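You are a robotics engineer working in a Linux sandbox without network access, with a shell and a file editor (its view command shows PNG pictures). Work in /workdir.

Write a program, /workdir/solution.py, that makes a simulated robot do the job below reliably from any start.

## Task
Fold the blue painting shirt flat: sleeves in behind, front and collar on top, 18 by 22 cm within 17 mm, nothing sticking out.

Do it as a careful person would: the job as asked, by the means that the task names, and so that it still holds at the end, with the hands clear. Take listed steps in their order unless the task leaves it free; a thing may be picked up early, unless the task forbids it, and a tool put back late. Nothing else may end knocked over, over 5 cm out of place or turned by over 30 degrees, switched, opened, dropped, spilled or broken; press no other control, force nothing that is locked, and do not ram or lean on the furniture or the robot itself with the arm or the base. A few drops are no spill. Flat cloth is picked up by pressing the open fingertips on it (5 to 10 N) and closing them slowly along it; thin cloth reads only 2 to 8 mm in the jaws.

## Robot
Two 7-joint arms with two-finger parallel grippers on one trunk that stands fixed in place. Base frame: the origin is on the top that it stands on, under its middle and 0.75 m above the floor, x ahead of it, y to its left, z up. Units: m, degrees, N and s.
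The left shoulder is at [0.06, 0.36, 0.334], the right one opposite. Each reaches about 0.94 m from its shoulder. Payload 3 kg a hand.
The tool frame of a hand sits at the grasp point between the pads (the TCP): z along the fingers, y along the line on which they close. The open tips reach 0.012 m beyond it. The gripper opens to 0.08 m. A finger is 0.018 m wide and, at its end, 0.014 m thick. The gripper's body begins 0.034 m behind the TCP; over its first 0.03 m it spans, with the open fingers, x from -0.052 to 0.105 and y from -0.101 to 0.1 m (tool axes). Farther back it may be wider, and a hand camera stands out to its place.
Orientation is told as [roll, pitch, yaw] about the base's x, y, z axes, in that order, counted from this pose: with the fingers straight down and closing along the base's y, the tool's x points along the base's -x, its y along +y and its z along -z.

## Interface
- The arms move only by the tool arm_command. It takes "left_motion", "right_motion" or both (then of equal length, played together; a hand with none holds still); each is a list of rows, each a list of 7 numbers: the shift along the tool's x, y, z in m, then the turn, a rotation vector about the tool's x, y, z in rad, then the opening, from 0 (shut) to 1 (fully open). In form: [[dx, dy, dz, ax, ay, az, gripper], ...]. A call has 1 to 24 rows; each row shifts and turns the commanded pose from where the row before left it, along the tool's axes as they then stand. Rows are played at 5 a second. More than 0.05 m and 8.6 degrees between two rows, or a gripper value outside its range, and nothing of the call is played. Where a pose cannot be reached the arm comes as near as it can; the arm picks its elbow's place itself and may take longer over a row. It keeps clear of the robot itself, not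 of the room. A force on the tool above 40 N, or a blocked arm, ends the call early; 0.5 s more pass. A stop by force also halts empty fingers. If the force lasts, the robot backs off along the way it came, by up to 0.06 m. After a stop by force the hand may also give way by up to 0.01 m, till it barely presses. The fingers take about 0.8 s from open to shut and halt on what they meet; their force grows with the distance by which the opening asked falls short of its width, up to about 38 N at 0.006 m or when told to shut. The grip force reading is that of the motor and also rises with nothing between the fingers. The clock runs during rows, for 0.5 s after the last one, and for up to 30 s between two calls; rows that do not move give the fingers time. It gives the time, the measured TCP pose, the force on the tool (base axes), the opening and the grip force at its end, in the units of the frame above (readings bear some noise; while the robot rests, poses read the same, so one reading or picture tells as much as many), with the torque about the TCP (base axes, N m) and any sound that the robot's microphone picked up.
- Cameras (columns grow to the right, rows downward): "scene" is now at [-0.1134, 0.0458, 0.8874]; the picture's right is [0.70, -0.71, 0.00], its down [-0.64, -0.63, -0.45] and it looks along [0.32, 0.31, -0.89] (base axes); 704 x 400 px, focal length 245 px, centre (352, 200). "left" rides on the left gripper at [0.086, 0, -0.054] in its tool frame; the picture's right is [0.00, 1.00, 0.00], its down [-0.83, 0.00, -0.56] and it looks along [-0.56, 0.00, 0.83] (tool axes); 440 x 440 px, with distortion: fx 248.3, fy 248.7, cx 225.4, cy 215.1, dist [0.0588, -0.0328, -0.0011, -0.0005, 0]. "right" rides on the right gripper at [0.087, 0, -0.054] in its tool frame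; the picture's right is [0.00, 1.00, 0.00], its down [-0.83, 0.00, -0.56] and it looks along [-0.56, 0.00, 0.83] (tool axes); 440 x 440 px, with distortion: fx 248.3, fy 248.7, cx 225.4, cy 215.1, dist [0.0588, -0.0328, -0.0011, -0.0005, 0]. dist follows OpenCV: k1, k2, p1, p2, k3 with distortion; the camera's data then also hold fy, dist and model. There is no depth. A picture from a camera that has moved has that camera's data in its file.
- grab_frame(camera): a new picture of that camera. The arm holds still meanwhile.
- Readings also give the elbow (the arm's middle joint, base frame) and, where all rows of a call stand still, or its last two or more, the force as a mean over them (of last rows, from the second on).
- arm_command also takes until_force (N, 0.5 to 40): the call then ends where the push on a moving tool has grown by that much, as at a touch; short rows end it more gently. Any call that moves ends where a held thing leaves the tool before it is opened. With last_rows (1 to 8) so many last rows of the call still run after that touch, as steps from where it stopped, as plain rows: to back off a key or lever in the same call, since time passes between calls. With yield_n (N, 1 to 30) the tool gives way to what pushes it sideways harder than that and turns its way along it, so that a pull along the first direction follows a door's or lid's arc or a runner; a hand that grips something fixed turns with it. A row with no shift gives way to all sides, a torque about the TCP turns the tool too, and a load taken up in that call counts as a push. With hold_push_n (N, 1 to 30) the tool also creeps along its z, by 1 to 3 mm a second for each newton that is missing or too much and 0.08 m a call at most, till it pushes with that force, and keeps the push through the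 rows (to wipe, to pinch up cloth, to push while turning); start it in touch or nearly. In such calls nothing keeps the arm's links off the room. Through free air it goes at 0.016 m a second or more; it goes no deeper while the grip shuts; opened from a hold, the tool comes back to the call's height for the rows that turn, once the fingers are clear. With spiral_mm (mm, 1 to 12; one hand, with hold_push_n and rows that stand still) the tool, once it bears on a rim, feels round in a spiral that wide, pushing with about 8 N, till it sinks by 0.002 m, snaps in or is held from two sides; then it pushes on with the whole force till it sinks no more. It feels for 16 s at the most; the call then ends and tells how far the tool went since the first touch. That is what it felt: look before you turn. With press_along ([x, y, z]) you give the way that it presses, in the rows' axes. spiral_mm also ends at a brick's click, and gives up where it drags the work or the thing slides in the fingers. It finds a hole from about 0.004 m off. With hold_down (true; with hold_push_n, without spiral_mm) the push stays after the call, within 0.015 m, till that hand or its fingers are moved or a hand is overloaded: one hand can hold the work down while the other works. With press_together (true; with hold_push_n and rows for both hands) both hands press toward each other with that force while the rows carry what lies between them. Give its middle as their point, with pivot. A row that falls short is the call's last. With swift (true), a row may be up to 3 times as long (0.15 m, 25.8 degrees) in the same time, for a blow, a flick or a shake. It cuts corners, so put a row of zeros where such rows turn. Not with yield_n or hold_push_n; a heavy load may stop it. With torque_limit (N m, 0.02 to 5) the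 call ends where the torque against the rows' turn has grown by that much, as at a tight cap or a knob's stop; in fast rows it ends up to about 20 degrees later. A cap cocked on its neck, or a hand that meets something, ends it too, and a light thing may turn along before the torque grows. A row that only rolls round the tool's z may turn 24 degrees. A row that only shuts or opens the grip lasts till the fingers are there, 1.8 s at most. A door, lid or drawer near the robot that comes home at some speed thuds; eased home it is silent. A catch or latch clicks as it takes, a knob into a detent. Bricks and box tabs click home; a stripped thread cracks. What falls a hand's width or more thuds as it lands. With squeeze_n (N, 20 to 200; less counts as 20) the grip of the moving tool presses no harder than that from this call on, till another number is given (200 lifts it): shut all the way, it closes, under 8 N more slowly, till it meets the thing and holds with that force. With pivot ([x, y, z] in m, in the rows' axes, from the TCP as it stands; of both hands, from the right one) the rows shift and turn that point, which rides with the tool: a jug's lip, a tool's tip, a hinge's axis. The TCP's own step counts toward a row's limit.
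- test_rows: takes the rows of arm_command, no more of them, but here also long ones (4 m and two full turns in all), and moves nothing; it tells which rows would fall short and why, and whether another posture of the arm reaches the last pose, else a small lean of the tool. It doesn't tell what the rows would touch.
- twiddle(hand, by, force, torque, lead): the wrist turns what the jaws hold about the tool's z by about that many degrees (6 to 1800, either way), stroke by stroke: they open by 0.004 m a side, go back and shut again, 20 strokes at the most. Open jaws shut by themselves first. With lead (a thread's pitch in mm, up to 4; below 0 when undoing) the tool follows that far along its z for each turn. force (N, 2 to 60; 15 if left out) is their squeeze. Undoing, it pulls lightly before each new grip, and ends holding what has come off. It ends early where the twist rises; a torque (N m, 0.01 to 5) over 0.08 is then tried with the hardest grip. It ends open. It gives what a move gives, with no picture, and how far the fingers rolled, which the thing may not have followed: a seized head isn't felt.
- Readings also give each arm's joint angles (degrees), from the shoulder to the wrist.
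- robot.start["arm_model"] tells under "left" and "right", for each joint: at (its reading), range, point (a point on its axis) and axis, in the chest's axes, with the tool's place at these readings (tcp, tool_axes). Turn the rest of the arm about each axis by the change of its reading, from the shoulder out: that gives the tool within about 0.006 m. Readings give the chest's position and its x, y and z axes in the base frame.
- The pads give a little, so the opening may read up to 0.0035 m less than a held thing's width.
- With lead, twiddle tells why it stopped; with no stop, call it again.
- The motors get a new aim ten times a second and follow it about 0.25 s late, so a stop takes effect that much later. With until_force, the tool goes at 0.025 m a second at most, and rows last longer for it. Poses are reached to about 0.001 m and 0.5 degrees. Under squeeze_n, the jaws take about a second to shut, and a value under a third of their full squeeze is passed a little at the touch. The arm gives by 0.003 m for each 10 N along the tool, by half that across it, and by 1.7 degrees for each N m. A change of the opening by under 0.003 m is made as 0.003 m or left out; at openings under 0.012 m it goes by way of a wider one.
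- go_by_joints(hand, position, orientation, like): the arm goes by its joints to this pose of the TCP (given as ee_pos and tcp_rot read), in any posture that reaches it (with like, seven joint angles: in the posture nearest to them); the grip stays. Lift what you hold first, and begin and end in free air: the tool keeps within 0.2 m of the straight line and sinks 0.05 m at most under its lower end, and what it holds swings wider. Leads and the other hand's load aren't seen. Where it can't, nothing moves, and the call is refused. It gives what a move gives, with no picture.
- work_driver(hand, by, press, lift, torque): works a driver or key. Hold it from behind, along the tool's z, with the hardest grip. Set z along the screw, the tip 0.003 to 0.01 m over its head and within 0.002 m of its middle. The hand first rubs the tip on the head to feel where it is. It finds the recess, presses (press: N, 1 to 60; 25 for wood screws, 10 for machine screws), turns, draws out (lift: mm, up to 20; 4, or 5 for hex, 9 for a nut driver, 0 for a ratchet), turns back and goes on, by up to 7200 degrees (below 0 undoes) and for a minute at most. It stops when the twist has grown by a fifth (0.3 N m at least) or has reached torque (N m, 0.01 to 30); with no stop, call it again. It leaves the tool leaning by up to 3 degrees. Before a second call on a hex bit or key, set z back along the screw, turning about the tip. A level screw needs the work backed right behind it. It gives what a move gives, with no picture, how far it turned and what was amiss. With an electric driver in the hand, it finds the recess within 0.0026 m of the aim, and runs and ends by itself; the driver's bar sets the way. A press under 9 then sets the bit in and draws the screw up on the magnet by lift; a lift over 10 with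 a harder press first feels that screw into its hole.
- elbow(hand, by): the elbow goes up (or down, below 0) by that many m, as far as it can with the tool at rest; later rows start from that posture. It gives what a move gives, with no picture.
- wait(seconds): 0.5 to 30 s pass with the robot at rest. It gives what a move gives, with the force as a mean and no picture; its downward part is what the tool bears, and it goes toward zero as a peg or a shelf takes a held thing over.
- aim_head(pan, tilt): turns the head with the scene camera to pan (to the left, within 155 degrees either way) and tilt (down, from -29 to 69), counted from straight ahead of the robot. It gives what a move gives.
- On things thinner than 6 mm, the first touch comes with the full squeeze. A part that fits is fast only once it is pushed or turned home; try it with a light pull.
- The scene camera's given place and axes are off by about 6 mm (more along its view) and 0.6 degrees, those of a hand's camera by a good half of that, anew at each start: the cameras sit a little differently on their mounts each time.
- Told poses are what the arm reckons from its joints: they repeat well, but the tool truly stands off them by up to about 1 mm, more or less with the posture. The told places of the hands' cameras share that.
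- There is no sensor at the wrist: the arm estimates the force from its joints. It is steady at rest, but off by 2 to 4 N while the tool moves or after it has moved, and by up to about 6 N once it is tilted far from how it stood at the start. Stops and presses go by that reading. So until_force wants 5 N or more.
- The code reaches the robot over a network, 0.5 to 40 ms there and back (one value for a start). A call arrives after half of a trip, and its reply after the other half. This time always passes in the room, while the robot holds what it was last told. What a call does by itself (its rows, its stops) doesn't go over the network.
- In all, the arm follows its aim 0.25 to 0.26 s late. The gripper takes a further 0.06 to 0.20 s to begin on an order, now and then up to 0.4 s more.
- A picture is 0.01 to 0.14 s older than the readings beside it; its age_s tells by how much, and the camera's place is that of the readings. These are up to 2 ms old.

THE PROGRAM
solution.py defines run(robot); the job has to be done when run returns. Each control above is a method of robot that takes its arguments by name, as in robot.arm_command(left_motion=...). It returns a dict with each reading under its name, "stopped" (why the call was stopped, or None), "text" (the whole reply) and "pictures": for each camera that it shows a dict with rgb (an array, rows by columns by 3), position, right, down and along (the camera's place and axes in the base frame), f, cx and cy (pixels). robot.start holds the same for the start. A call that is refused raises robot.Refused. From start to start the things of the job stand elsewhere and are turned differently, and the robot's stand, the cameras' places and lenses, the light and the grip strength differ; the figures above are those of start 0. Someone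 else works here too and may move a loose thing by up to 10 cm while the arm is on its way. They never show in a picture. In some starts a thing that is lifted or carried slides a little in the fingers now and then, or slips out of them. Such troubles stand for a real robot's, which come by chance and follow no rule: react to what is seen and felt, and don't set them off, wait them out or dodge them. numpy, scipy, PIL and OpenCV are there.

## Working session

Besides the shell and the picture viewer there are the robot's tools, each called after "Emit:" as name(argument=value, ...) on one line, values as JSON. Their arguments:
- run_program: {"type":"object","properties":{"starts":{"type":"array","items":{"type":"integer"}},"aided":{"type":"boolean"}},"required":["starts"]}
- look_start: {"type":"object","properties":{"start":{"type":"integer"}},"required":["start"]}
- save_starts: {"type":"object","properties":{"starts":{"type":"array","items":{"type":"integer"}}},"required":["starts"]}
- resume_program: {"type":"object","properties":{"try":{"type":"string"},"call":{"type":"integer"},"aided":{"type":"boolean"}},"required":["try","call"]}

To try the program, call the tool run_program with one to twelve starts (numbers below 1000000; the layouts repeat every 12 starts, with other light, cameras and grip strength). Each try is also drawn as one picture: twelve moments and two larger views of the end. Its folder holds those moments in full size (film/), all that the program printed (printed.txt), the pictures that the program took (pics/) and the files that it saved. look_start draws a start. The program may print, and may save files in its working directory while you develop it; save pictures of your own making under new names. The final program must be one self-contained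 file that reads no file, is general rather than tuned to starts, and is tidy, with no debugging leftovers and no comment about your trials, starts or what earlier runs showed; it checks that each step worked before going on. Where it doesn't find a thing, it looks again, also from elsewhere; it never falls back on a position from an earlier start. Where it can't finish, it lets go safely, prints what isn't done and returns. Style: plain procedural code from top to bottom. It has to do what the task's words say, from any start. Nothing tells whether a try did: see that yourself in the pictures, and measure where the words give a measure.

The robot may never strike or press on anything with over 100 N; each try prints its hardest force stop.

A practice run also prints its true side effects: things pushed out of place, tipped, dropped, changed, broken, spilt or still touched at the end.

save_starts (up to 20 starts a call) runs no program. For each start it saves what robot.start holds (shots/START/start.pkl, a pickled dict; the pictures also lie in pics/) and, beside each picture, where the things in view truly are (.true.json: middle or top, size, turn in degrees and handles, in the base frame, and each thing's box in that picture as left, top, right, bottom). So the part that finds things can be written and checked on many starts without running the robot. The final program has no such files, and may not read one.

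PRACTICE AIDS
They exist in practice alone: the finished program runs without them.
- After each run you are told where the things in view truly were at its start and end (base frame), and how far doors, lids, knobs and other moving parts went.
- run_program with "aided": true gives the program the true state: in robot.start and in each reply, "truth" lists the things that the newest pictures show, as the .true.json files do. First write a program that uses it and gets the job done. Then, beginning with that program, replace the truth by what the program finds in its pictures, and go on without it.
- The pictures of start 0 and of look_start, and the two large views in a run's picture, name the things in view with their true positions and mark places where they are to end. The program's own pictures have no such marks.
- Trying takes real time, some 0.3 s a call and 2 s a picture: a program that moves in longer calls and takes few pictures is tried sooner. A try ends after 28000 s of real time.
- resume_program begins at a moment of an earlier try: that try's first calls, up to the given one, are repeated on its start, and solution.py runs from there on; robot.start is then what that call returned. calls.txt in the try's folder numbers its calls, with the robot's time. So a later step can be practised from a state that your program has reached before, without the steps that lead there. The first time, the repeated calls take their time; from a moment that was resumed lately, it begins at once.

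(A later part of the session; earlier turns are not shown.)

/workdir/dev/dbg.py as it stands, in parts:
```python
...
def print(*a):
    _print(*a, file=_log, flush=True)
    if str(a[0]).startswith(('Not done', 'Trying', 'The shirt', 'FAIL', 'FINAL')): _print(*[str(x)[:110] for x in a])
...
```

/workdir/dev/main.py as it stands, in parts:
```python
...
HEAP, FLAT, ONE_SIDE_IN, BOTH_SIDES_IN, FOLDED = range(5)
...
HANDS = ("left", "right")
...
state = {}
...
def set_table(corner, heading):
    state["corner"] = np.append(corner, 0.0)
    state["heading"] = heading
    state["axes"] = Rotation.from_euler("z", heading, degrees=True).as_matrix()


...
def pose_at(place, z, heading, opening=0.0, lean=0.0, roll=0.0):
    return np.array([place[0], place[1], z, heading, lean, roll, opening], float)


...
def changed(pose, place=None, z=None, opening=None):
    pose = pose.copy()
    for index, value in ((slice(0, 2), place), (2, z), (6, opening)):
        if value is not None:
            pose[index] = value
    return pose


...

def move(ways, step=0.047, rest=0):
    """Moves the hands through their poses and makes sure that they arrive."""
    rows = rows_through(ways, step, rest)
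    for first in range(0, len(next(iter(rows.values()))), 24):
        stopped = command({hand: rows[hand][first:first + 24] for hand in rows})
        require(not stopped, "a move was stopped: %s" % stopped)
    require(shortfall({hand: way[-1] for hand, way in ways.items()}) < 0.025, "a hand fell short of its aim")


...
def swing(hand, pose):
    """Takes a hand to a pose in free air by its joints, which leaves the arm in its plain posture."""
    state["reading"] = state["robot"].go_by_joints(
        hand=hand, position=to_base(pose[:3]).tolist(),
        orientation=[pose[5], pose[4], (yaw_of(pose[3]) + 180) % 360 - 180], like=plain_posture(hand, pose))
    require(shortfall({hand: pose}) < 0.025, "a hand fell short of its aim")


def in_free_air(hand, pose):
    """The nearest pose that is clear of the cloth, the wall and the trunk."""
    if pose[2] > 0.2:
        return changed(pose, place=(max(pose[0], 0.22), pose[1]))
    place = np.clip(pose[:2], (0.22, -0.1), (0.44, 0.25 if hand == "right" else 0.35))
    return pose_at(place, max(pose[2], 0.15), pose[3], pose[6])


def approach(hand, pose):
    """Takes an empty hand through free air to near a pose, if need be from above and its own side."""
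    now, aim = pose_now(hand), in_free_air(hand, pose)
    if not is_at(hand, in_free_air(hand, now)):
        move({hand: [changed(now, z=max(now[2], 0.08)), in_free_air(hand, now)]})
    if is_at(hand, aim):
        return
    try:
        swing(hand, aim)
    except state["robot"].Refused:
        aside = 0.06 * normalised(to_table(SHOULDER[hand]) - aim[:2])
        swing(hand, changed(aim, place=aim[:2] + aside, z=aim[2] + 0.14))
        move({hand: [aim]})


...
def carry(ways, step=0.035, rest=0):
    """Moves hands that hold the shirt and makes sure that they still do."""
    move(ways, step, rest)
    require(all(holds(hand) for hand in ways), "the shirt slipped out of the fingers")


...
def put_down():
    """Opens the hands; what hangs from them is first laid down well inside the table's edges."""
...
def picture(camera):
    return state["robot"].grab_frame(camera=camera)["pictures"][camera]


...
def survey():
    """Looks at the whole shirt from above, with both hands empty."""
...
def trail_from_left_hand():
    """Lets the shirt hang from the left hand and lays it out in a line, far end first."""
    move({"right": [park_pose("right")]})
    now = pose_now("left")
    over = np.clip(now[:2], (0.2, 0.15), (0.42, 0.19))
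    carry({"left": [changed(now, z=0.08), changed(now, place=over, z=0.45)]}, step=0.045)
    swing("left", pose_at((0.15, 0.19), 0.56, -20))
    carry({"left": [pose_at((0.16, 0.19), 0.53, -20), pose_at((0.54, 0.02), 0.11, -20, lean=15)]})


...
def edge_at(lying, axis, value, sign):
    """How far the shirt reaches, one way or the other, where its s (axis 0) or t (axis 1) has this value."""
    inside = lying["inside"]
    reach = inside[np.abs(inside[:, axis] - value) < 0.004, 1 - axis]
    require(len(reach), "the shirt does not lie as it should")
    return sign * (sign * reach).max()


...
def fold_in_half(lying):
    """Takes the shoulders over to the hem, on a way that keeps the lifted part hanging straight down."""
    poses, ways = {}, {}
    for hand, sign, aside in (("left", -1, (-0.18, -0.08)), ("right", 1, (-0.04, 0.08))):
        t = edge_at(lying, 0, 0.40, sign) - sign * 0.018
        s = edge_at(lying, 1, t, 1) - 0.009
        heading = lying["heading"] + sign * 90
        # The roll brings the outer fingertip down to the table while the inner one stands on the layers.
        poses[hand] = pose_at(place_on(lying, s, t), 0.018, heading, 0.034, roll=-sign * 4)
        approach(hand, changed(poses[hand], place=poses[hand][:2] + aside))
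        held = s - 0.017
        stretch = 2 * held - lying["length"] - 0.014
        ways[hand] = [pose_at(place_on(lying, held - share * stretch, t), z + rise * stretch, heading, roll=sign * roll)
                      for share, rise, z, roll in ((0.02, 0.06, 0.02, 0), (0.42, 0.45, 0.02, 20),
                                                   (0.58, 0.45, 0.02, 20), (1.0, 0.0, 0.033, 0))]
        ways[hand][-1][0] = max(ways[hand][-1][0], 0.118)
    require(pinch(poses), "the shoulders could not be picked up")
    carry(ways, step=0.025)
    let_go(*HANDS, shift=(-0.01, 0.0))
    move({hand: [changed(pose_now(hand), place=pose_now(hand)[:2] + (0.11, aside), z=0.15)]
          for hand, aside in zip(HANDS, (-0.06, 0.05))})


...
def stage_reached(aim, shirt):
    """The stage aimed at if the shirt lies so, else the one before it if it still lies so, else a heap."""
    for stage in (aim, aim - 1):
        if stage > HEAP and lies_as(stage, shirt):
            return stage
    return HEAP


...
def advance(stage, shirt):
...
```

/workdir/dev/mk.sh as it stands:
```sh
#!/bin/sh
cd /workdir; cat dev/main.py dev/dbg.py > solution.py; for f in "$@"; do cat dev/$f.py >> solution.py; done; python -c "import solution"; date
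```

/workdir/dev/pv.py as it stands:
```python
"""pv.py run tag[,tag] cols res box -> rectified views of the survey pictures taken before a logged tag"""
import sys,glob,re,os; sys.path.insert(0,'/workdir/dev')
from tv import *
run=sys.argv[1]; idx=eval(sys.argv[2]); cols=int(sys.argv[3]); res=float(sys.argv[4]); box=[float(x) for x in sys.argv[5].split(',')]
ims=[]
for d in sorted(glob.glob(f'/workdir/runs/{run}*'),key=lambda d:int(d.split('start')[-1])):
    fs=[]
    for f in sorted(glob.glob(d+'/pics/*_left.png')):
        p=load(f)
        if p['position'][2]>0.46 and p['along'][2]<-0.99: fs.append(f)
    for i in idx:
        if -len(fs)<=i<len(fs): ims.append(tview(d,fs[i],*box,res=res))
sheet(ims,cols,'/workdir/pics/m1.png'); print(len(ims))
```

```bash
cd /workdir && python dev/pv.py 024 "[4]" 4 0.0005 0.36,0.56,0.0,0.26; cat dev/tv.py
```

```text
12
"""tv.py res z out  run:pic ... -> rectified table views"""
import sys,glob,re; sys.path.insert(0,'/workdir/dev')
from vis import *
def table_of(d):
    l=[x for x in open(d+'/log.txt') if x.startswith('TABLE')][-1]
    v=[float(x) for x in re.findall(r'-?\d+\.\d+(?:e-?\d+)?',l)]
    return np.array(v[:2]),v[2]
def tview(d,png,u0=0.0,u1=0.66,v0=-0.08,v1=0.48,res=0.001,z=0.003):
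    c,h=table_of(d); h=np.radians(h); U=np.array([np.cos(h),np.sin(h)]); V=np.array([-np.sin(h),np.cos(h)])
    vs=np.arange(v0,v1,res); us=np.arange(u1,u0,-res)
    VV,UU=np.meshgrid(vs,us,indexing='ij')
    P=c+UU[...,None]*U+VV[...,None]*V
    pic=load(png); uv=project(pic,np.dstack([P,np.full(UU.shape,z)])).astype(np.float32)
    im=cv2.remap(pic['rgb'],uv[...,0],uv[...,1],cv2.INTER_CUBIC)[:,:,::-1].copy()
    for u in np.arange(0,0.7,0.1):
        for v in np.arange(0,0.5,0.1):
            cv2.drawMarker(im,(int(round((u1-u)/res)),int(round((v-v0)/res))),(0,0,255),cv2.MARKER_CROSS,6,1)
    cv2.putText(im,d.split('/')[-1]+' '+png.split('/')[-1][:-4],(4,14),0,0.45,(0,0,255),1)
    return im
if __name__=='__main__':
    run=sys.argv[1]; pat=sys.argv[2]; sel=eval('lambda f: f['+sys.argv[3]+']'); cols=int(sys.argv[4]); res=float(sys.argv[5])
    box=[float(x) for x in sys.argv[6].split(',')] if len(sys.argv)>6 else [0,0.66,-0.08,0.48]
    ims=[]
    for r in run.split(','):
      for d in sorted(glob.glob(f'/workdir/runs/{r}*')):
        fs=[f for f in sorted(glob.glob(d+'/pics/*.png')) if any(p in f.split('/')[-1] for p in pat.split(',')) and not f.split('/')[-1].startswith('000_')]
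        for f in sel(fs): ims.append(tview(d,f,*box,res=res))
    sheet(ims,cols,'/workdir/pics/m1.png'); print(len(ims))
```

View /workdir/pics/m1.png

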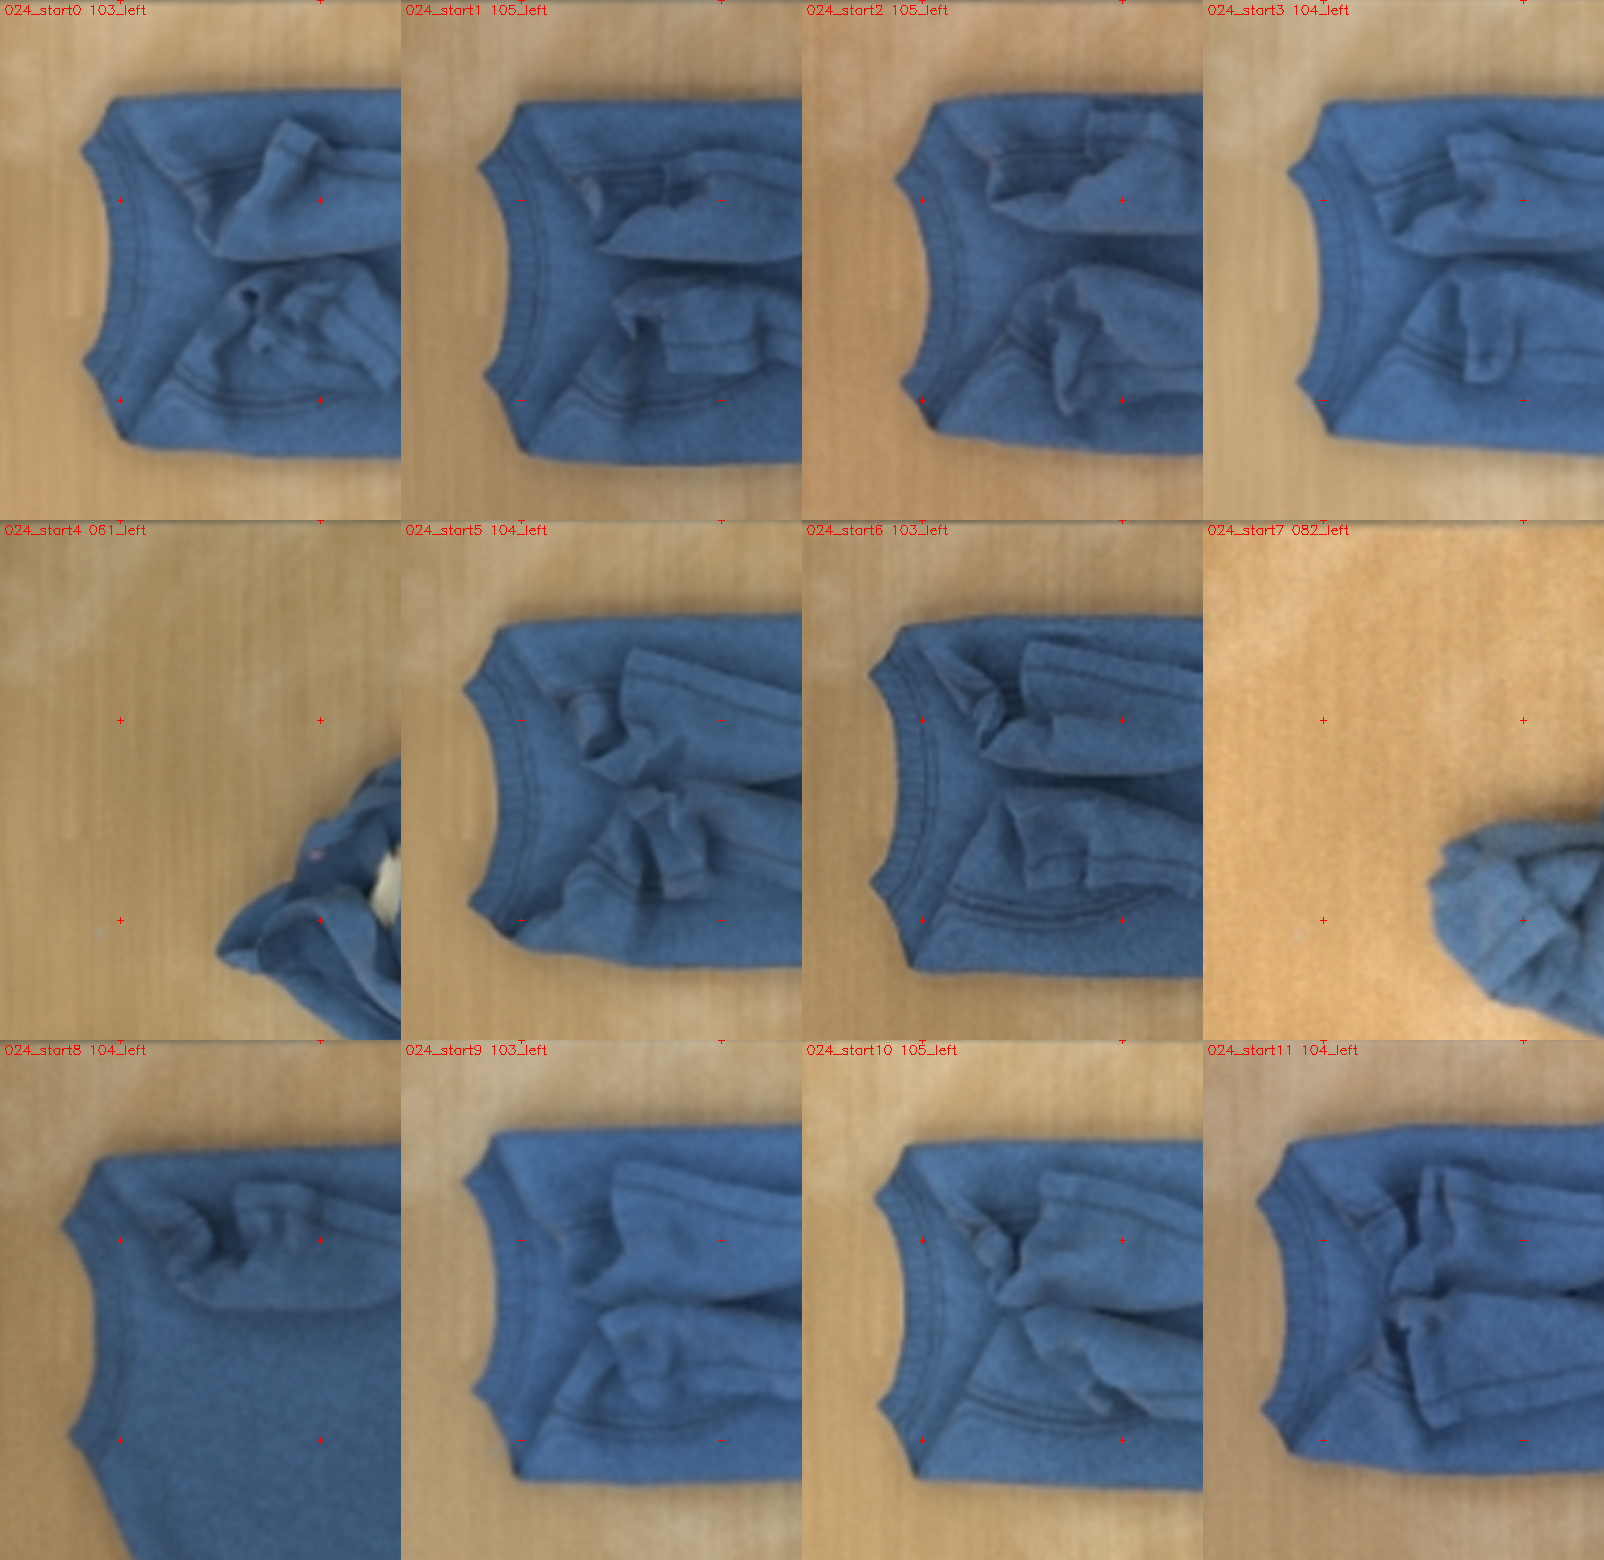

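```bash
cd /workdir && python dev/tv.py 024 left -1: 4 0.0007 0.04,0.36,0.0,0.27; for s in 1 2 3 6 9 10 11; do grep -B1 BOX runs/024_start$s/log.txt | tail -2 | cut -c1-220; done
```

```text
12
      truth left [[0.108, 0.083, 0.027], [0.091, 0.156, 0.016], [0.219, 0.188, 0.015], [0.283, 0.059, 0.022], [0.111, 0.124, 0.012]] [0.175 0.212] 0.28 0.049
BOX [0.1904 0.2194] [0.0026 0.0038] pale 0.0056
      truth left [[0.096, 0.093, 0.009], [0.097, 0.148, 0.017], [0.222, 0.167, 0.009], [0.207, 0.074, 0.009], [0.123, 0.13, 0.016]] [0.174 0.214] 0.28 0.04
BOX [0.1808 0.2173] [0.0036 0.0029] pale 0.0062
      truth left [[0.093, 0.099, 0.022], [0.065, 0.179, 0.015], [0.263, 0.189, 0.009], [0.289, 0.062, 0.01], [0.122, 0.143, 0.009]] [0.166 0.223] 0.29 0.041
BOX [0.1918 0.2298] [0.0018 0.0062] pale 0.0061
      truth left [[0.087, 0.093, 0.016], [0.086, 0.155, 0.014], [0.22, 0.211, 0.009], [0.303, 0.058, 0.013], [0.125, 0.126, 0.01]] [0.18  0.218] 0.29 0.049
BOX [0.1915 0.226 ] [0.0012 0.0055] pale 0.0053
      truth left [[0.089, 0.097, 0.012], [0.091, 0.133, 0.016], [0.213, 0.2, 0.009], [0.296, 0.06, 0.022], [0.122, 0.109, 0.012]] [0.163 0.219] 0.27 0.045
BOX [0.1834 0.2294] [0.0006 0.0029] pale 0.0055
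      truth left [[0.087, 0.114, 0.015], [0.079, 0.165, 0.021], [0.2, 0.198, 0.009], [0.289, 0.085, 0.032], [0.109, 0.129, 0.016]] [0.178 0.208] 0.27 0.056
BOX [0.1815 0.2179] [0.0014 0.0019] pale 0.0055
      truth left [[0.1, 0.098, 0.012], [0.102, 0.142, 0.011], [0.287, 0.204, 0.025], [0.309, 0.047, 0.016], [0.122, 0.136, 0.016]] [0.162 0.217] 0.27 0.049
BOX [0.191  0.2262] [0.0037 0.0027] pale 0.0062
```

View /workdir/pics/m1.png

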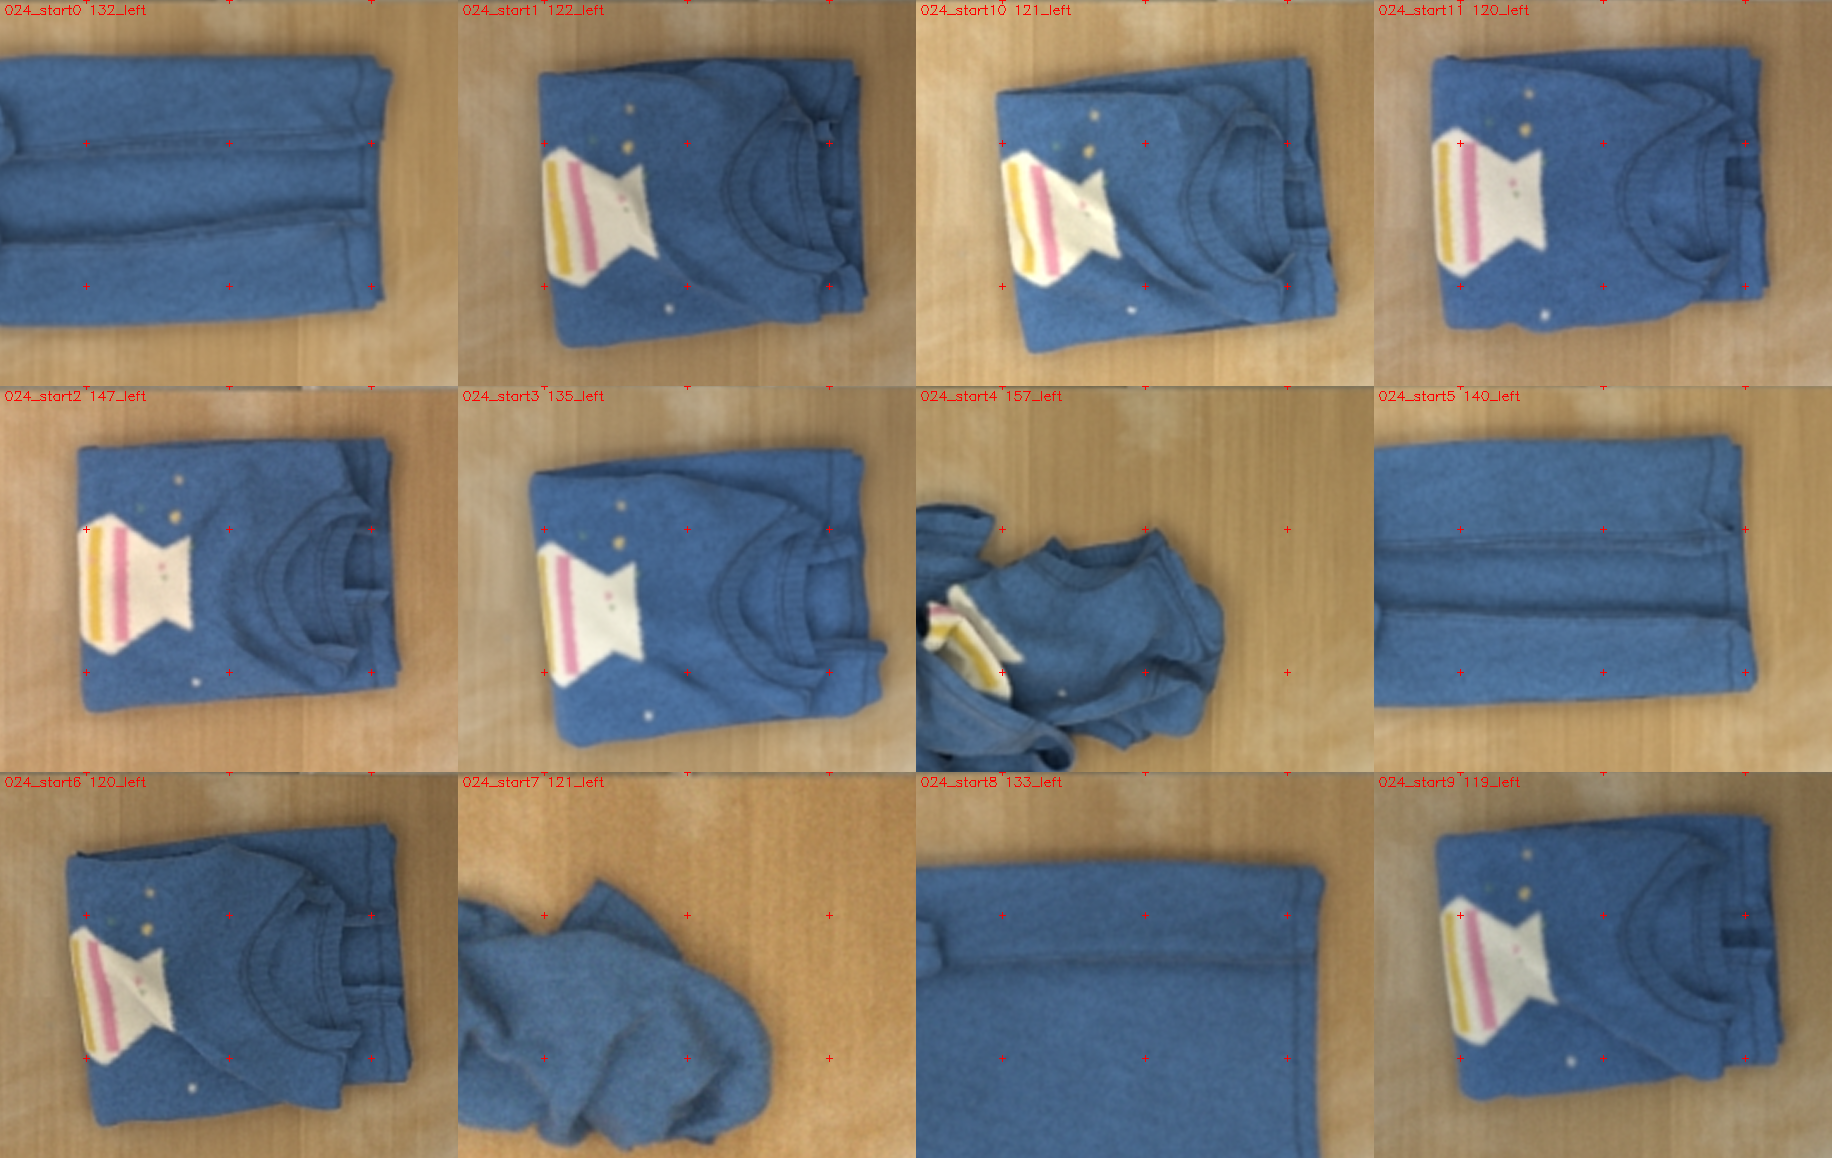

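```bash
cd /workdir && ls runs/024_start11 runs/024_start11/film; grep "truth left" runs/024_start11/log.txt | cut -c1-220; ls shots | head; python -c "
import json,glob
f=sorted(glob.glob('shots/0/pics/*.true.json')+glob.glob('shots/0/*.true.json'))
print(f); print(open(f[0]).read()[:2500])"; cat runs/024_start11/printed.txt
```

```text
runs/024_start11:
calls.txt
film
film.png
log.txt
pics
printed.txt
solution.py

runs/024_start11/film:
00_0s.png
01_15s.png
02_30s.png
03_48s.png
04_62s.png
05_73s.png
06_92s.png
07_109s.png
08_139s.png
09_169s.png
10_191s.png
11_224s.png
      truth left [[0.446, 0.121, 0.003], [0.409, 0.171, 0.002], [0.471, 0.209, 0.001], [0.309, 0.107, 0.002], [0.374, 0.208, 0.002]] [0.144 0.138] 0.22 0.065
      truth left [[0.472, 0.135, 0.003], [0.436, 0.185, 0.002], [0.499, 0.223, 0.001], [0.335, 0.122, 0.002], [0.401, 0.223, 0.002]] [0.144 0.138] 0.22 0.065
      truth left [[0.472, 0.135, 0.003], [0.436, 0.185, 0.002], [0.499, 0.223, 0.001], [0.335, 0.122, 0.002], [0.401, 0.223, 0.002]] [0.144 0.138] 0.22 0.065
      truth left [[0.481, 0.127, 0.004], [0.204, 0.126, 0.004], [0.109, 0.243, 0.006], [0.589, 0.228, 0.011], [0.347, 0.171, 0.006]] [0.169 0.296] 0.36 0.047
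      truth left [[0.108, 0.053, 0.004], [0.11, 0.364, 0.01], [0.403, 0.409, 0.001], [0.431, 0.061, 0.001], [0.53, 0.22, 0.002]] [0.313 0.362] 0.95 0.029
      truth left [[0.096, 0.088, 0.012], [0.1, 0.268, 0.01], [0.422, 0.368, 0.007], [0.44, 0.072, 0.02], [0.519, 0.124, 0.002]] [0.23  0.426] 0.76 0.033
      truth left [[0.094, 0.1, 0.013], [0.101, 0.146, 0.013], [0.446, 0.183, 0.019], [0.439, 0.078, 0.021], [0.518, 0.136, 0.002]] [0.16  0.427] 0.5 0.034
      truth left [[0.1, 0.098, 0.012], [0.102, 0.142, 0.011], [0.287, 0.204, 0.025], [0.309, 0.047, 0.016], [0.122, 0.136, 0.016]] [0.162 0.217] 0.27 0.049
      truth left [[0.1, 0.098, 0.012], [0.102, 0.142, 0.011], [0.287, 0.204, 0.025], [0.309, 0.047, 0.016], [0.122, 0.136, 0.016]] [0.162 0.217] 0.27 0.049
0
1
10
11
12
13
14
15
16
17
['shots/0/pics/000_left.true.json', 'shots/0/pics/000_right.true.json', 'shots/0/pics/000_scene.true.json']
{"time_s": 0.0, "things": [{"name": "blue painting shirt", "centre": [0.295, 0.14, 0.022], "corners": [[0.423, 0.129, 0.005], [0.336, 0.244, 0.015], [0.211, 0.186, 0.016], [0.268, 0.033, 0.011]], "top_z": 0.065, "own_corners": [[0.301, 0.196, 0.003], [0.298, 0.134, 0.002], [0.225, 0.143, 0.001], [0.416, 0.12, 0.002]], "lies_open": 0.22, "neck": [0.302, 0.083, 0.002], "box": [-6, -17, 127, 99]}]}
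The shirt is folded.
FINAL 0 Sf 1 2 3 4 [0.191 0.226] 0.049
```

View /workdir/runs/024_start11/film.png

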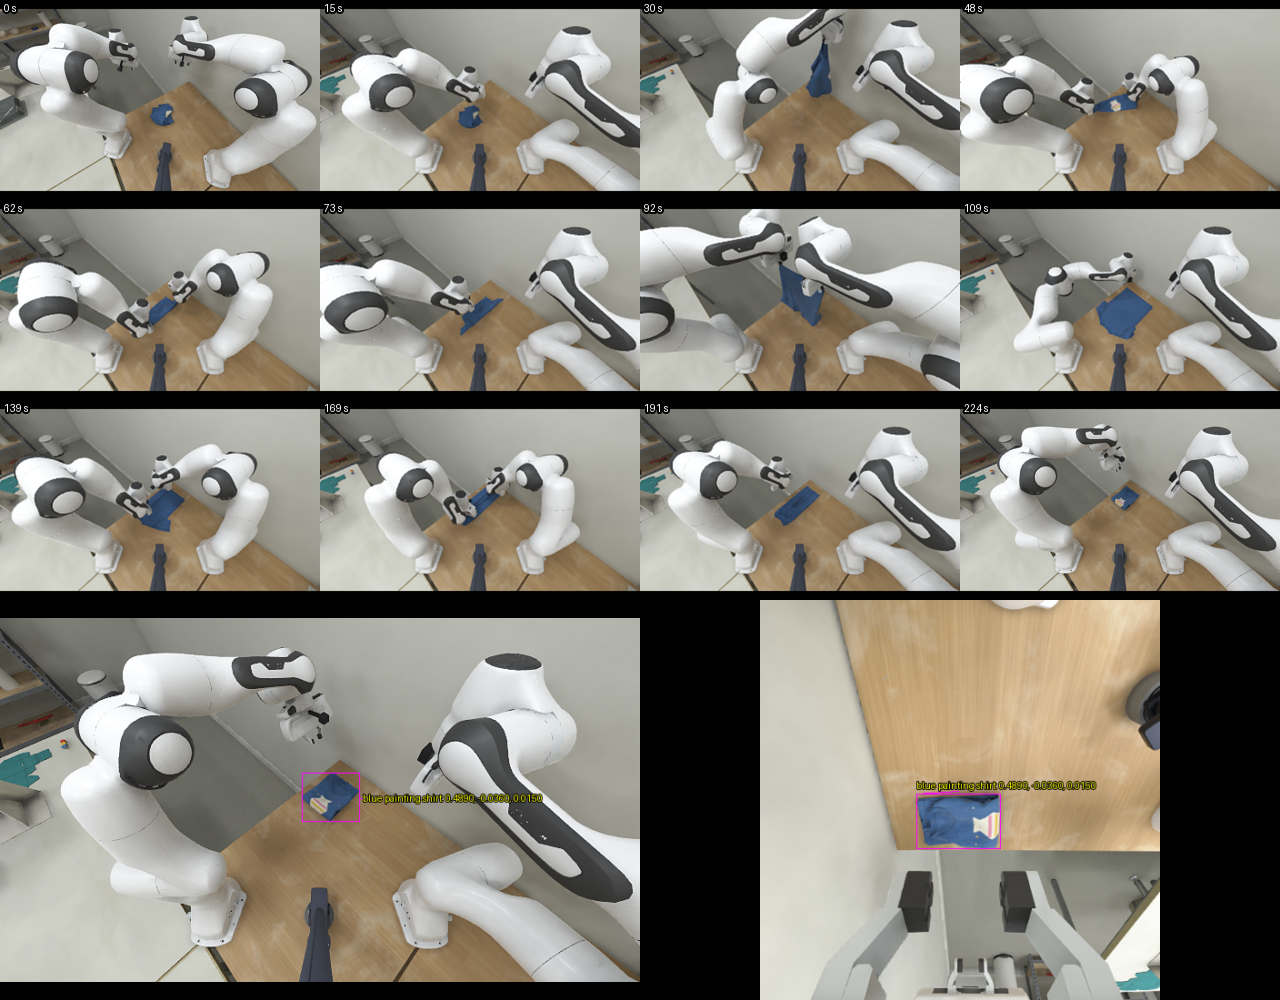

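```bash
cd /workdir && for s in 3 4 5 7; do echo == $s; grep -m1 -A5 hold_push runs/023_start$s/log.txt | cut -c1-230; done; for s in 3 5; do echo == 24 $s; grep -m1 -A5 hold_push runs/024_start$s/log.txt | cut -c1-230; done;  grep -n "def plain_posture" -A16 runs/023_start7/solution.py; grep -n "def swing" -A16 runs/023_start7/solution.py; grep -n "^PARK" runs/023_start7/solution.py; ls dev
```

```text
== 3
 24.4/ 52 n=8 hold_push_n | l 0.331 0.069 0.015 -160 F[1 0 9] w1.9 g38 J[ 40  28   1 139] 
 27.1/ 80 n=11  | l 0.329 0.150 0.447 -160 F[ 2 -2  0] w1.9 g38 J[ 41 -15  10 118] 
 31.2/102 swing left [0.151, 0.19, 0.56, -20.247, 0.0, -0.2, 0.0] [53.8, 37.2, -1.9, 28.8, 1.5, 114.0, -12.2]  
 35.6/135 n=18  | l 0.539 0.020 0.110 -20 F[2 0 1] w1.9 g38 J[ 39 -11  -8 170] 
 39.5/162 swing right [0.22, 0.099, 0.207, 90.253, 33.9, 0.2, 0.08] [51.8, 23.3, -15.5, 104.7, 0.8, 86.4, -9.9]  
      truth right [[0.284, 0.1, 0.002], [0.2, 0.22, 0.001], [0.113, 0.14, 0.001], [0.541, 0.012, 0.094], [0.309, 0.054, 0.001]] 0.43 0.105
== 4
 22.7/ 47 n=8 hold_push_n | l 0.382 0.168 0.015 -156 F[3 2 8] w2.3 g28 J[ 58  24   2 146] 
 25.5/ 70 n=11  | l 0.380 0.169 0.447 -156 F[ 2  0 -3] w2.1 g28 J[ 55 -22   4 125] 
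 30.5/ 97 n=19  | l 0.154 0.189 0.557 -21 F[ 1 -1 -1] w2.1 g28 J[55 40  7 23] 
 30.5/ 97 swing left [0.154, 0.189, 0.557, -21.234, 0.1, -0.1, 0.0] [54.7, 40.5, 6.8, 23.3, -4.8, 116.4, -8.8]  
 35.0/124 n=18  | l 0.539 0.020 0.110 -20 F[ 3 -1  2] w2.1 g28 J[ 36 -12   4 171] 
 38.0/144 swing right [0.22, 0.099, 0.207, 90.166, 34.2, 0.2, 0.08] [50.6, 16.7, -13.9, 114.3, -0.8, 83.3, -8.5]  
== 5
 27.6/ 78 n=8 hold_push_n | l 0.387 0.134 0.014 -158 F[-1  2  7] w2.8 g5 J[ 53  23  -2 149] 
 30.5/104 n=11  | l 0.388 0.148 0.449 -158 F[1 1 2] w1.8 g38 J[ 55 -25  -3 127] 
 34.5/127 swing left [0.15, 0.19, 0.56, -20.247, 0.1, 0.2, 0.0] [53.1, 38.0, -1.4, 27.5, 0.7, 114.6, -12.8]  
 39.0/162 n=18  | l 0.540 0.023 0.110 -20 F[2 0 1] w1.8 g38 J[ 36 -10  -6 169] 
 42.2/184 swing right [0.22, 0.099, 0.207, 90.153, 33.9, 0.4, 0.08] [52.5, 24.6, -16.6, 102.9, 1.7, 87.1, -10.4]  
      truth right [[0.282, 0.11, 0.002], [0.19, 0.215, 0.002], [0.12, 0.138, 0.001], [0.548, 0.014, 0.094], [0.332, 0.069, 0.002]] 0.42 0.106
== 7
 26.5/ 73 n=8 hold_push_n | l 0.351 0.178 0.018 -151 F[1 0 7] w3.5 g4 J[ 57  27   2 139] 
 29.2/ 99 n=11  | l 0.351 0.179 0.449 -151 F[1 0 0] w1.8 g30 J[ 55 -15   4 118] 
 33.6/126 n=18  | l 0.159 0.189 0.554 -26 F[ 2 -2  0] w1.8 g30 J[55 39  4 26] 
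 34.4/130 n=1  | l 0.159 0.190 0.554 -26 F[ 2 -1  0] w1.8 g30 J[55 41  4 23] 
 34.4/130 swing left [0.159, 0.19, 0.554, -25.843, 0.0, 0.2, 0.0] [55.4, 40.8, 3.5, 23.4, -2.7, 115.8, -14.1]  
 38.8/159 n=18  | l 0.540 0.023 0.109 -20 F[ 2 -1  2] w1.8 g30 J[ 45 -10  -6 169] 
== 24 3
 26.7/ 51 n=8 hold_push_n | l 0.330 0.068 0.015 -148 F[0 0 7] w2.8 g5 J[ 31  28   8 139] e0.59 
 28.4/ 58 n=2  | r 0.156 0.407 0.450 90 F[0 2 0] w80.0 g0 J[ 28 -60 -11 148] e0.35 
 31.1/ 74 n=11  | l 0.328 0.151 0.446 -148 F[ 1  0 -2] w2.8 g5 J[ 28 -16  21 118] e0.81 
 34.9/ 89 swing | l 0.150 0.190 0.559 -20 F[1 0 0] w2.8 g5 J[50 38  8 28] e0.55 
 39.3/110 n=18  | l 0.539 0.020 0.109 -20 F[ 2 -1  0] w2.8 g4 J[ 28 -10   4 170] e0.78 
 40.6/116 n=3  | r 0.221 0.407 0.449 90 F[ 2 -1 -2] w80.0 g0 J[ 30 -65  -3 150] e0.36 
== 24 5
 27.4/ 57 n=8 hold_push_n | l 0.389 0.134 0.014 -156 F[0 1 6] w2.4 g38 J[ 47  23   2 149] e0.61 
 28.3/ 62 n=2  | r 0.156 0.414 0.450 90 F[0 1 1] w80.1 g0 J[ 21 -59  -7 148] e0.39 
 31.1/ 83 n=11  | l 0.392 0.149 0.448 -156 F[1 0 0] w2.1 g38 J[ 44 -26   6 128] e0.87 
 35.1/106 swing | l 0.150 0.189 0.560 -20 F[-1  0  1] w2.1 g38 J[50 37  8 29] e0.55 
 39.5/130 n=18  | l 0.542 0.022 0.110 -20 F[0 0 1] w2.1 g39 J[ 23 -11   8 170] e0.78 
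 40.6/135 n=3  | r 0.220 0.415 0.450 90 F[0 0 1] w80.1 g0 J[ 23 -65   0 150] e0.40 
161:def plain_posture(hand, pose):
162-    """Joint angles that bring the hand about to a pose with the elbow straight up."""
163-    wrist = wrist_from_shoulder(hand, pose)
164-    side, azimuth = (1 if hand == "right" else -1), heading_of(wrist)
165-    reach = np.array([np.linalg.norm(wrist[:2]) - WRIST_OFFSET, wrist[2]])
166-    shoulder = 75.4 - heading_of(reach) - angle_between(UPPER_ARM, np.linalg.norm(reach), FOREARM)
167-    elbow = min(206.7 - angle_between(UPPER_ARM, FOREARM, np.linalg.norm(reach)), 173.0)
168-    return [side * azimuth, shoulder, 0, elbow, 0, 180 - shoulder - elbow, side * (azimuth - yaw_of(pose[3]))]
169-
170-
171-def swing(hand, pose):
172-    """Takes a hand to a pose in free air by its joints, which leaves the arm in its plain posture."""
173-    try:
174-        state["reading"] = state["robot"].go_by_joints(
175-            hand=hand, position=to_base(pose[:3]).tolist(),
176-            orientation=[pose[5], pose[4], (yaw_of(pose[3]) + 180) % 360 - 180], like=plain_posture(hand, pose))
177-    except state["robot"].Refused:
171:def swing(hand, pose):
172-    """Takes a hand to a pose in free air by its joints, which leaves the arm in its plain posture."""
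173-    try:
174-        state["reading"] = state["robot"].go_by_joints(
175-            hand=hand, position=to_base(pose[:3]).tolist(),
176-            orientation=[pose[5], pose[4], (yaw_of(pose[3]) + 180) % 360 - 180], like=plain_posture(hand, pose))
177-    except state["robot"].Refused:
178-        move({hand: [changed(pose, opening=state["opening"][hand])]})
179-    require(shortfall({hand: [pose]}) < 0.02, "a hand fell short of its aim")
180-
181-
182-def in_free_air(hand, pose):
183-    """The nearest pose that is clear of the cloth, the wall and the trunk."""
184-    if pose[2] > 0.2:
185-        return changed(pose, place=(max(pose[0], 0.22), pose[1]))
186-    place = np.clip(pose[:2], (0.22, -0.1), (0.44, 0.25 if hand == "right" else 0.35))
187-    return pose_at(place, max(pose[2], 0.15), pose[3], pose[6])
--
711:def swing(hand, pose):
712-    before = state['reading'][hand + '_joint angles']
713-    try:
714-        _swing(hand, pose)
715-    except RuntimeError:
716-        print('SWING FAILED', hand, pose, before, state['reading']['text'])
717-        raise
718-    x = state['reading']
719-    print('%5.1f/%3.0f swing' % (x['clock'], time.time() - T0), hand, np.round(pose_now(hand), 3).tolist(), x[hand + '_joint angles'], x['stopped'] or '', '' if 'go_by' in x['text'] or True else 'X')
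720-
721-_lying = lying_lengthwise
722-def lying_lengthwise(shirt):
723-    r = _lying(shirt)
724-    print('LYING', {k: np.round(v, 4).tolist() for k, v in r.items() if k not in ('outline', 'inside', 'axes')})
725-    return r
726-def run(robot):
727-    begin(robot)
20:PARK = {"left": (0.37, 0.36, 0.42, -30), "right": (0.30, -0.32, 0.45, 45)}
core.py
dbg.py
e1.py
e2.py
lib0.py
main.py
mk.sh
offline.py
pv.py
sh.py
short.py
steps.py
tab.py
tail.py
tv.py
vis.py
```

```bash
cd /workdir && cat > dev/mkres.py <<'EOF'
"""mkres.py RUN 'STAGE 3 -> 3' aim -> dev/resume.py and the call numbers"""
import sys,glob,re
run,tag,aim=sys.argv[1],sys.argv[2],int(sys.argv[3])
tables={}
for d in sorted(glob.glob(f'/workdir/runs/{run}_*'),key=lambda d:int(d.split('start')[-1])):
    L=open(d+'/log.txt').read().split('\n')
    idx=[i for i,l in enumerate(L) if l.startswith(tag)]
    if not idx: continue
    t=[l for l in L if l.startswith('TABLE')][-1]
    v=[float(x) for x in re.findall(r'-?\d+\.\d+(?:e-?\d+)?',t)]
    i=idx[0]
    while not re.match(r'\s*\d+\.\d/',L[i]): i-=1
    clock=float(L[i].split('/')[0])
    calls=[l.split() for l in open(d+'/calls.txt') if l[0].isdigit()]
    c=min((c for c in calls if c[3]!='grab_frame'),key=lambda c:abs(float(c[1])-clock))
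    tables[(d.split('/')[-1],clock)]=v
    print(d.split('/')[-1],'call',c[0],clock)
open('/workdir/dev/resume.py','w').write(f'''
TABLES = {tables!r}
AIM = {aim}
def begin(robot):
    state.update(robot=robot, reading=robot.start, opening={{hand: 0.03 for hand in HANDS}})
    key = min(TABLES, key=lambda k: abs(k[1] - robot.start['clock']))
    print('RESUMED', key, robot.start['clock'])
    state['try'] = key[0]
    set_table(np.array(TABLES[key][:2]), TABLES[key][2])
def _run(robot):
    begin(robot)
    aim = AIM
    for _ in range(STEPS):
        shirt = survey()
        stage = stage_reached(aim, shirt)
        if stage == FOLDED or _ == STEPS - 1: return
        aim = stage + 1
        try:
            advance(stage, shirt)
        except RuntimeError:
            put_down()
STEPS = {5-aim}
''')
EOF
python dev/mkres.py 024 'STAGE 3 -> 3' 3
python - <<'EOF'
import re
p='/workdir/dev/main.py'; s=open(p).read()
s=s.replace('''    swing("left", pose_at((0.15, 0.19), 0.56, -20))
    carry({"left": [pose_at((0.16, 0.19), 0.53, -20), pose_at((0.54, 0.02), 0.11, -20, lean=15)]})''','''    swing("left", pose_at((0.15, 0.19), 0.56, -20, lean=-18))
    carry({"left": [pose_at((0.16, 0.19), 0.53, -20, lean=-15), pose_at((0.54, 0.02), 0.11, -20, lean=15)]})''')
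s=s.replace('''def move(ways, step=0.047, rest=0):''','''def move(ways, step=0.047, rest=0, leeway=0.025):''')
s=s.replace('''for hand, way in ways.items()}) < 0.025, "a hand fell short of its aim")''','''for hand, way in ways.items()}) < leeway, "a hand fell short of its aim")''')
s=s.replace('''        move({hand: [changed(now, z=max(now[2], 0.08)), in_free_air(hand, now)]})''','''        move({hand: [changed(now, z=max(now[2], 0.08)), in_free_air(hand, now)]}, leeway=0.06)''')
s=s.replace('''        t = edge_at(lying, 0, 0.40, sign) - sign * 0.018
        s = edge_at(lying, 1, t, 1) - 0.009''','''        t = edge_at(lying, 0, 0.40, sign) - sign * P_T
        s = edge_at(lying, 1, t, 1) - P_S''')
s=s.replace("0.018, heading, 0.034, roll=-sign * 4)","0.018, heading, P_O, roll=-sign * P_R)").replace("held = s - 0.017","held = s - P_O / 2")
open(p,'w').write(s)
EOF
echo "P_T, P_S, P_O, P_R = 0.012, 0.017, 0.030, 0" > dev/par.py; dev/mk.sh resume par
```

```text
024_start0 call 80 191.4
024_start1 call 80 184.4
024_start2 call 80 183.4
024_start3 call 80 177.9
024_start5 call 80 188.6
024_start6 call 79 194.5
024_start9 call 79 186.7
024_start10 call 80 184.3
024_start11 call 80 186.5
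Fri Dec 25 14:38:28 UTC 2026
```

Emit:
resume_program(try="024_start0", call=80, aided=true)

```text
start 0: the program ran to its end; ended at 229 s after 15 calls; force stops 0; side effects: none; picture: runs/025_start0/film.png
truly, at the start (base frame, m): blue painting shirt middle [0.295, 0.14, 0.022], its own corners (two of the hem, then the upper outer ends) [[0.301, 0.196, 0.003], [0.298, 0.134, 0.002], [0.225, 0.143, 0.001], [0.416, 0.12, 0.002]], the middle of its top edge [0.302, 0.083, 0.002], 22% lying open
truly, at the end (base frame, m): blue painting shirt middle [0.503, -0.057, 0.014], its own corners (two of the hem, then the upper outer ends) [[0.615, -0.105, 0.017], [0.57, -0.148, 0.016], [0.469, -0.074, 0.019], [0.534, -0.006, 0.008]], the middle of its top edge [0.569, -0.116, 0.01], 27% lying open
FINAL 3 4 [0.191 0.222] 0.043
```

Emit:
resume_program(try="024_start6", call=79, aided=true)

```text
start 6: the program ran to its end; ended at 230 s after 15 calls; force stops 0; side effects: none; picture: runs/026_start6/film.png
truly, at the start (base frame, m): blue painting shirt middle [0.241, 0.11, 0.022], its own corners (two of the hem, then the upper outer ends) [[0.254, 0.164, 0.003], [0.243, 0.103, 0.002], [0.172, 0.122, 0.001], [0.359, 0.074, 0.002]], the middle of its top edge [0.241, 0.052, 0.002], 22% lying open
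truly, at the end (base frame, m): blue painting shirt middle [0.495, -0.05, 0.014], its own corners (two of the hem, then the upper outer ends) [[0.601, -0.12, 0.018], [0.553, -0.158, 0.015], [0.45, -0.09, 0.009], [0.515, 0.014, 0.009]], the middle of its top edge [0.558, -0.109, 0.007], 28% lying open
FINAL 3 4 [0.181 0.221] 0.041
```

Emit:
resume_program(try="024_start10", call=80, aided=true)

```text
start 10: the program ran to its end; ended at 221 s after 15 calls; force stops 0; side effects: none; picture: runs/027_start10/film.png
truly, at the start (base frame, m): blue painting shirt middle [0.246, 0.092, 0.022], its own corners (two of the hem, then the upper outer ends) [[0.274, 0.14, 0.003], [0.246, 0.085, 0.002], [0.184, 0.125, 0.001], [0.347, 0.022, 0.002]], the middle of its top edge [0.228, 0.037, 0.002], 22% lying open
truly, at the end (base frame, m): blue painting shirt middle [0.501, -0.059, 0.014], its own corners (two of the hem, then the upper outer ends) [[0.595, -0.129, 0.015], [0.559, -0.17, 0.017], [0.452, -0.112, 0.009], [0.535, 0.007, 0.012]], the middle of its top edge [0.566, -0.119, 0.017], 27% lying open
FINAL 3 4 [0.181 0.217] 0.042
```

```bash
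cd /workdir; ls runs | tail -4
```

```text
024_start9
025_start0
026_start6
027_start10
```

```bash
cd /workdir && grep -h -A1 hold_push runs/02[567]*/log.txt | cut -c1-200; python dev/tv.py 025,026,027 left -1: 3 0.0006 0.04,0.36,0.0,0.27
```

```text
210.5/539 n=8 hold_push_n | l 0.491 0.060 0.016 -91 F[1 2 7] w3.1 g6 J[-13  22  25 157] e0.68 | r 0.487 0.211 0.016 90 F[-1  1  7] w4.3 g12 J[ 63  28   4 137] e0.37 
215.4/571 n=22  | l 0.134 0.062 0.029 -90 F[-2  1  1] w2.7 g4 J[ 4 58 39 91] e0.55 | r 0.141 0.217 0.031 89 F[0 1 2] w4.1 g11 J[ 25  24   0 140] e0.23 
--
213.6/511 n=8 hold_push_n | l 0.498 0.063 0.016 -91 F[0 0 7] w3.2 g3 J[-26  25  36 157] e0.69 | r 0.494 0.212 0.016 89 F[ 0 -2  7] w3.8 g5 J[ 65  28   3 137] e0.38 
218.5/534 n=22  | l 0.139 0.069 0.030 -91 F[-3  0  0] w2.1 g26 J[ 2 58 43 93] e0.55 | r 0.148 0.216 0.031 90 F[0 1 1] w3.8 g4 J[ 28  24  -1 142] e0.23 
--
204.2/495 n=8 hold_push_n | l 0.494 0.064 0.016 -91 F[0 0 6] w3.2 g6 J[-24  25  36 157] e0.69 | r 0.491 0.206 0.016 90 F[ 2 -2  7] w3.8 g5 J[ 64  29   3 136] e0.38 
209.2/523 n=22  | l 0.135 0.065 0.030 -90 F[-1  1  1] w2.9 g5 J[ 2 59 43 92] e0.55 | r 0.142 0.211 0.032 89 F[0 1 2] w2.6 g30 J[ 26  24   0 140] e0.23 
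3
```

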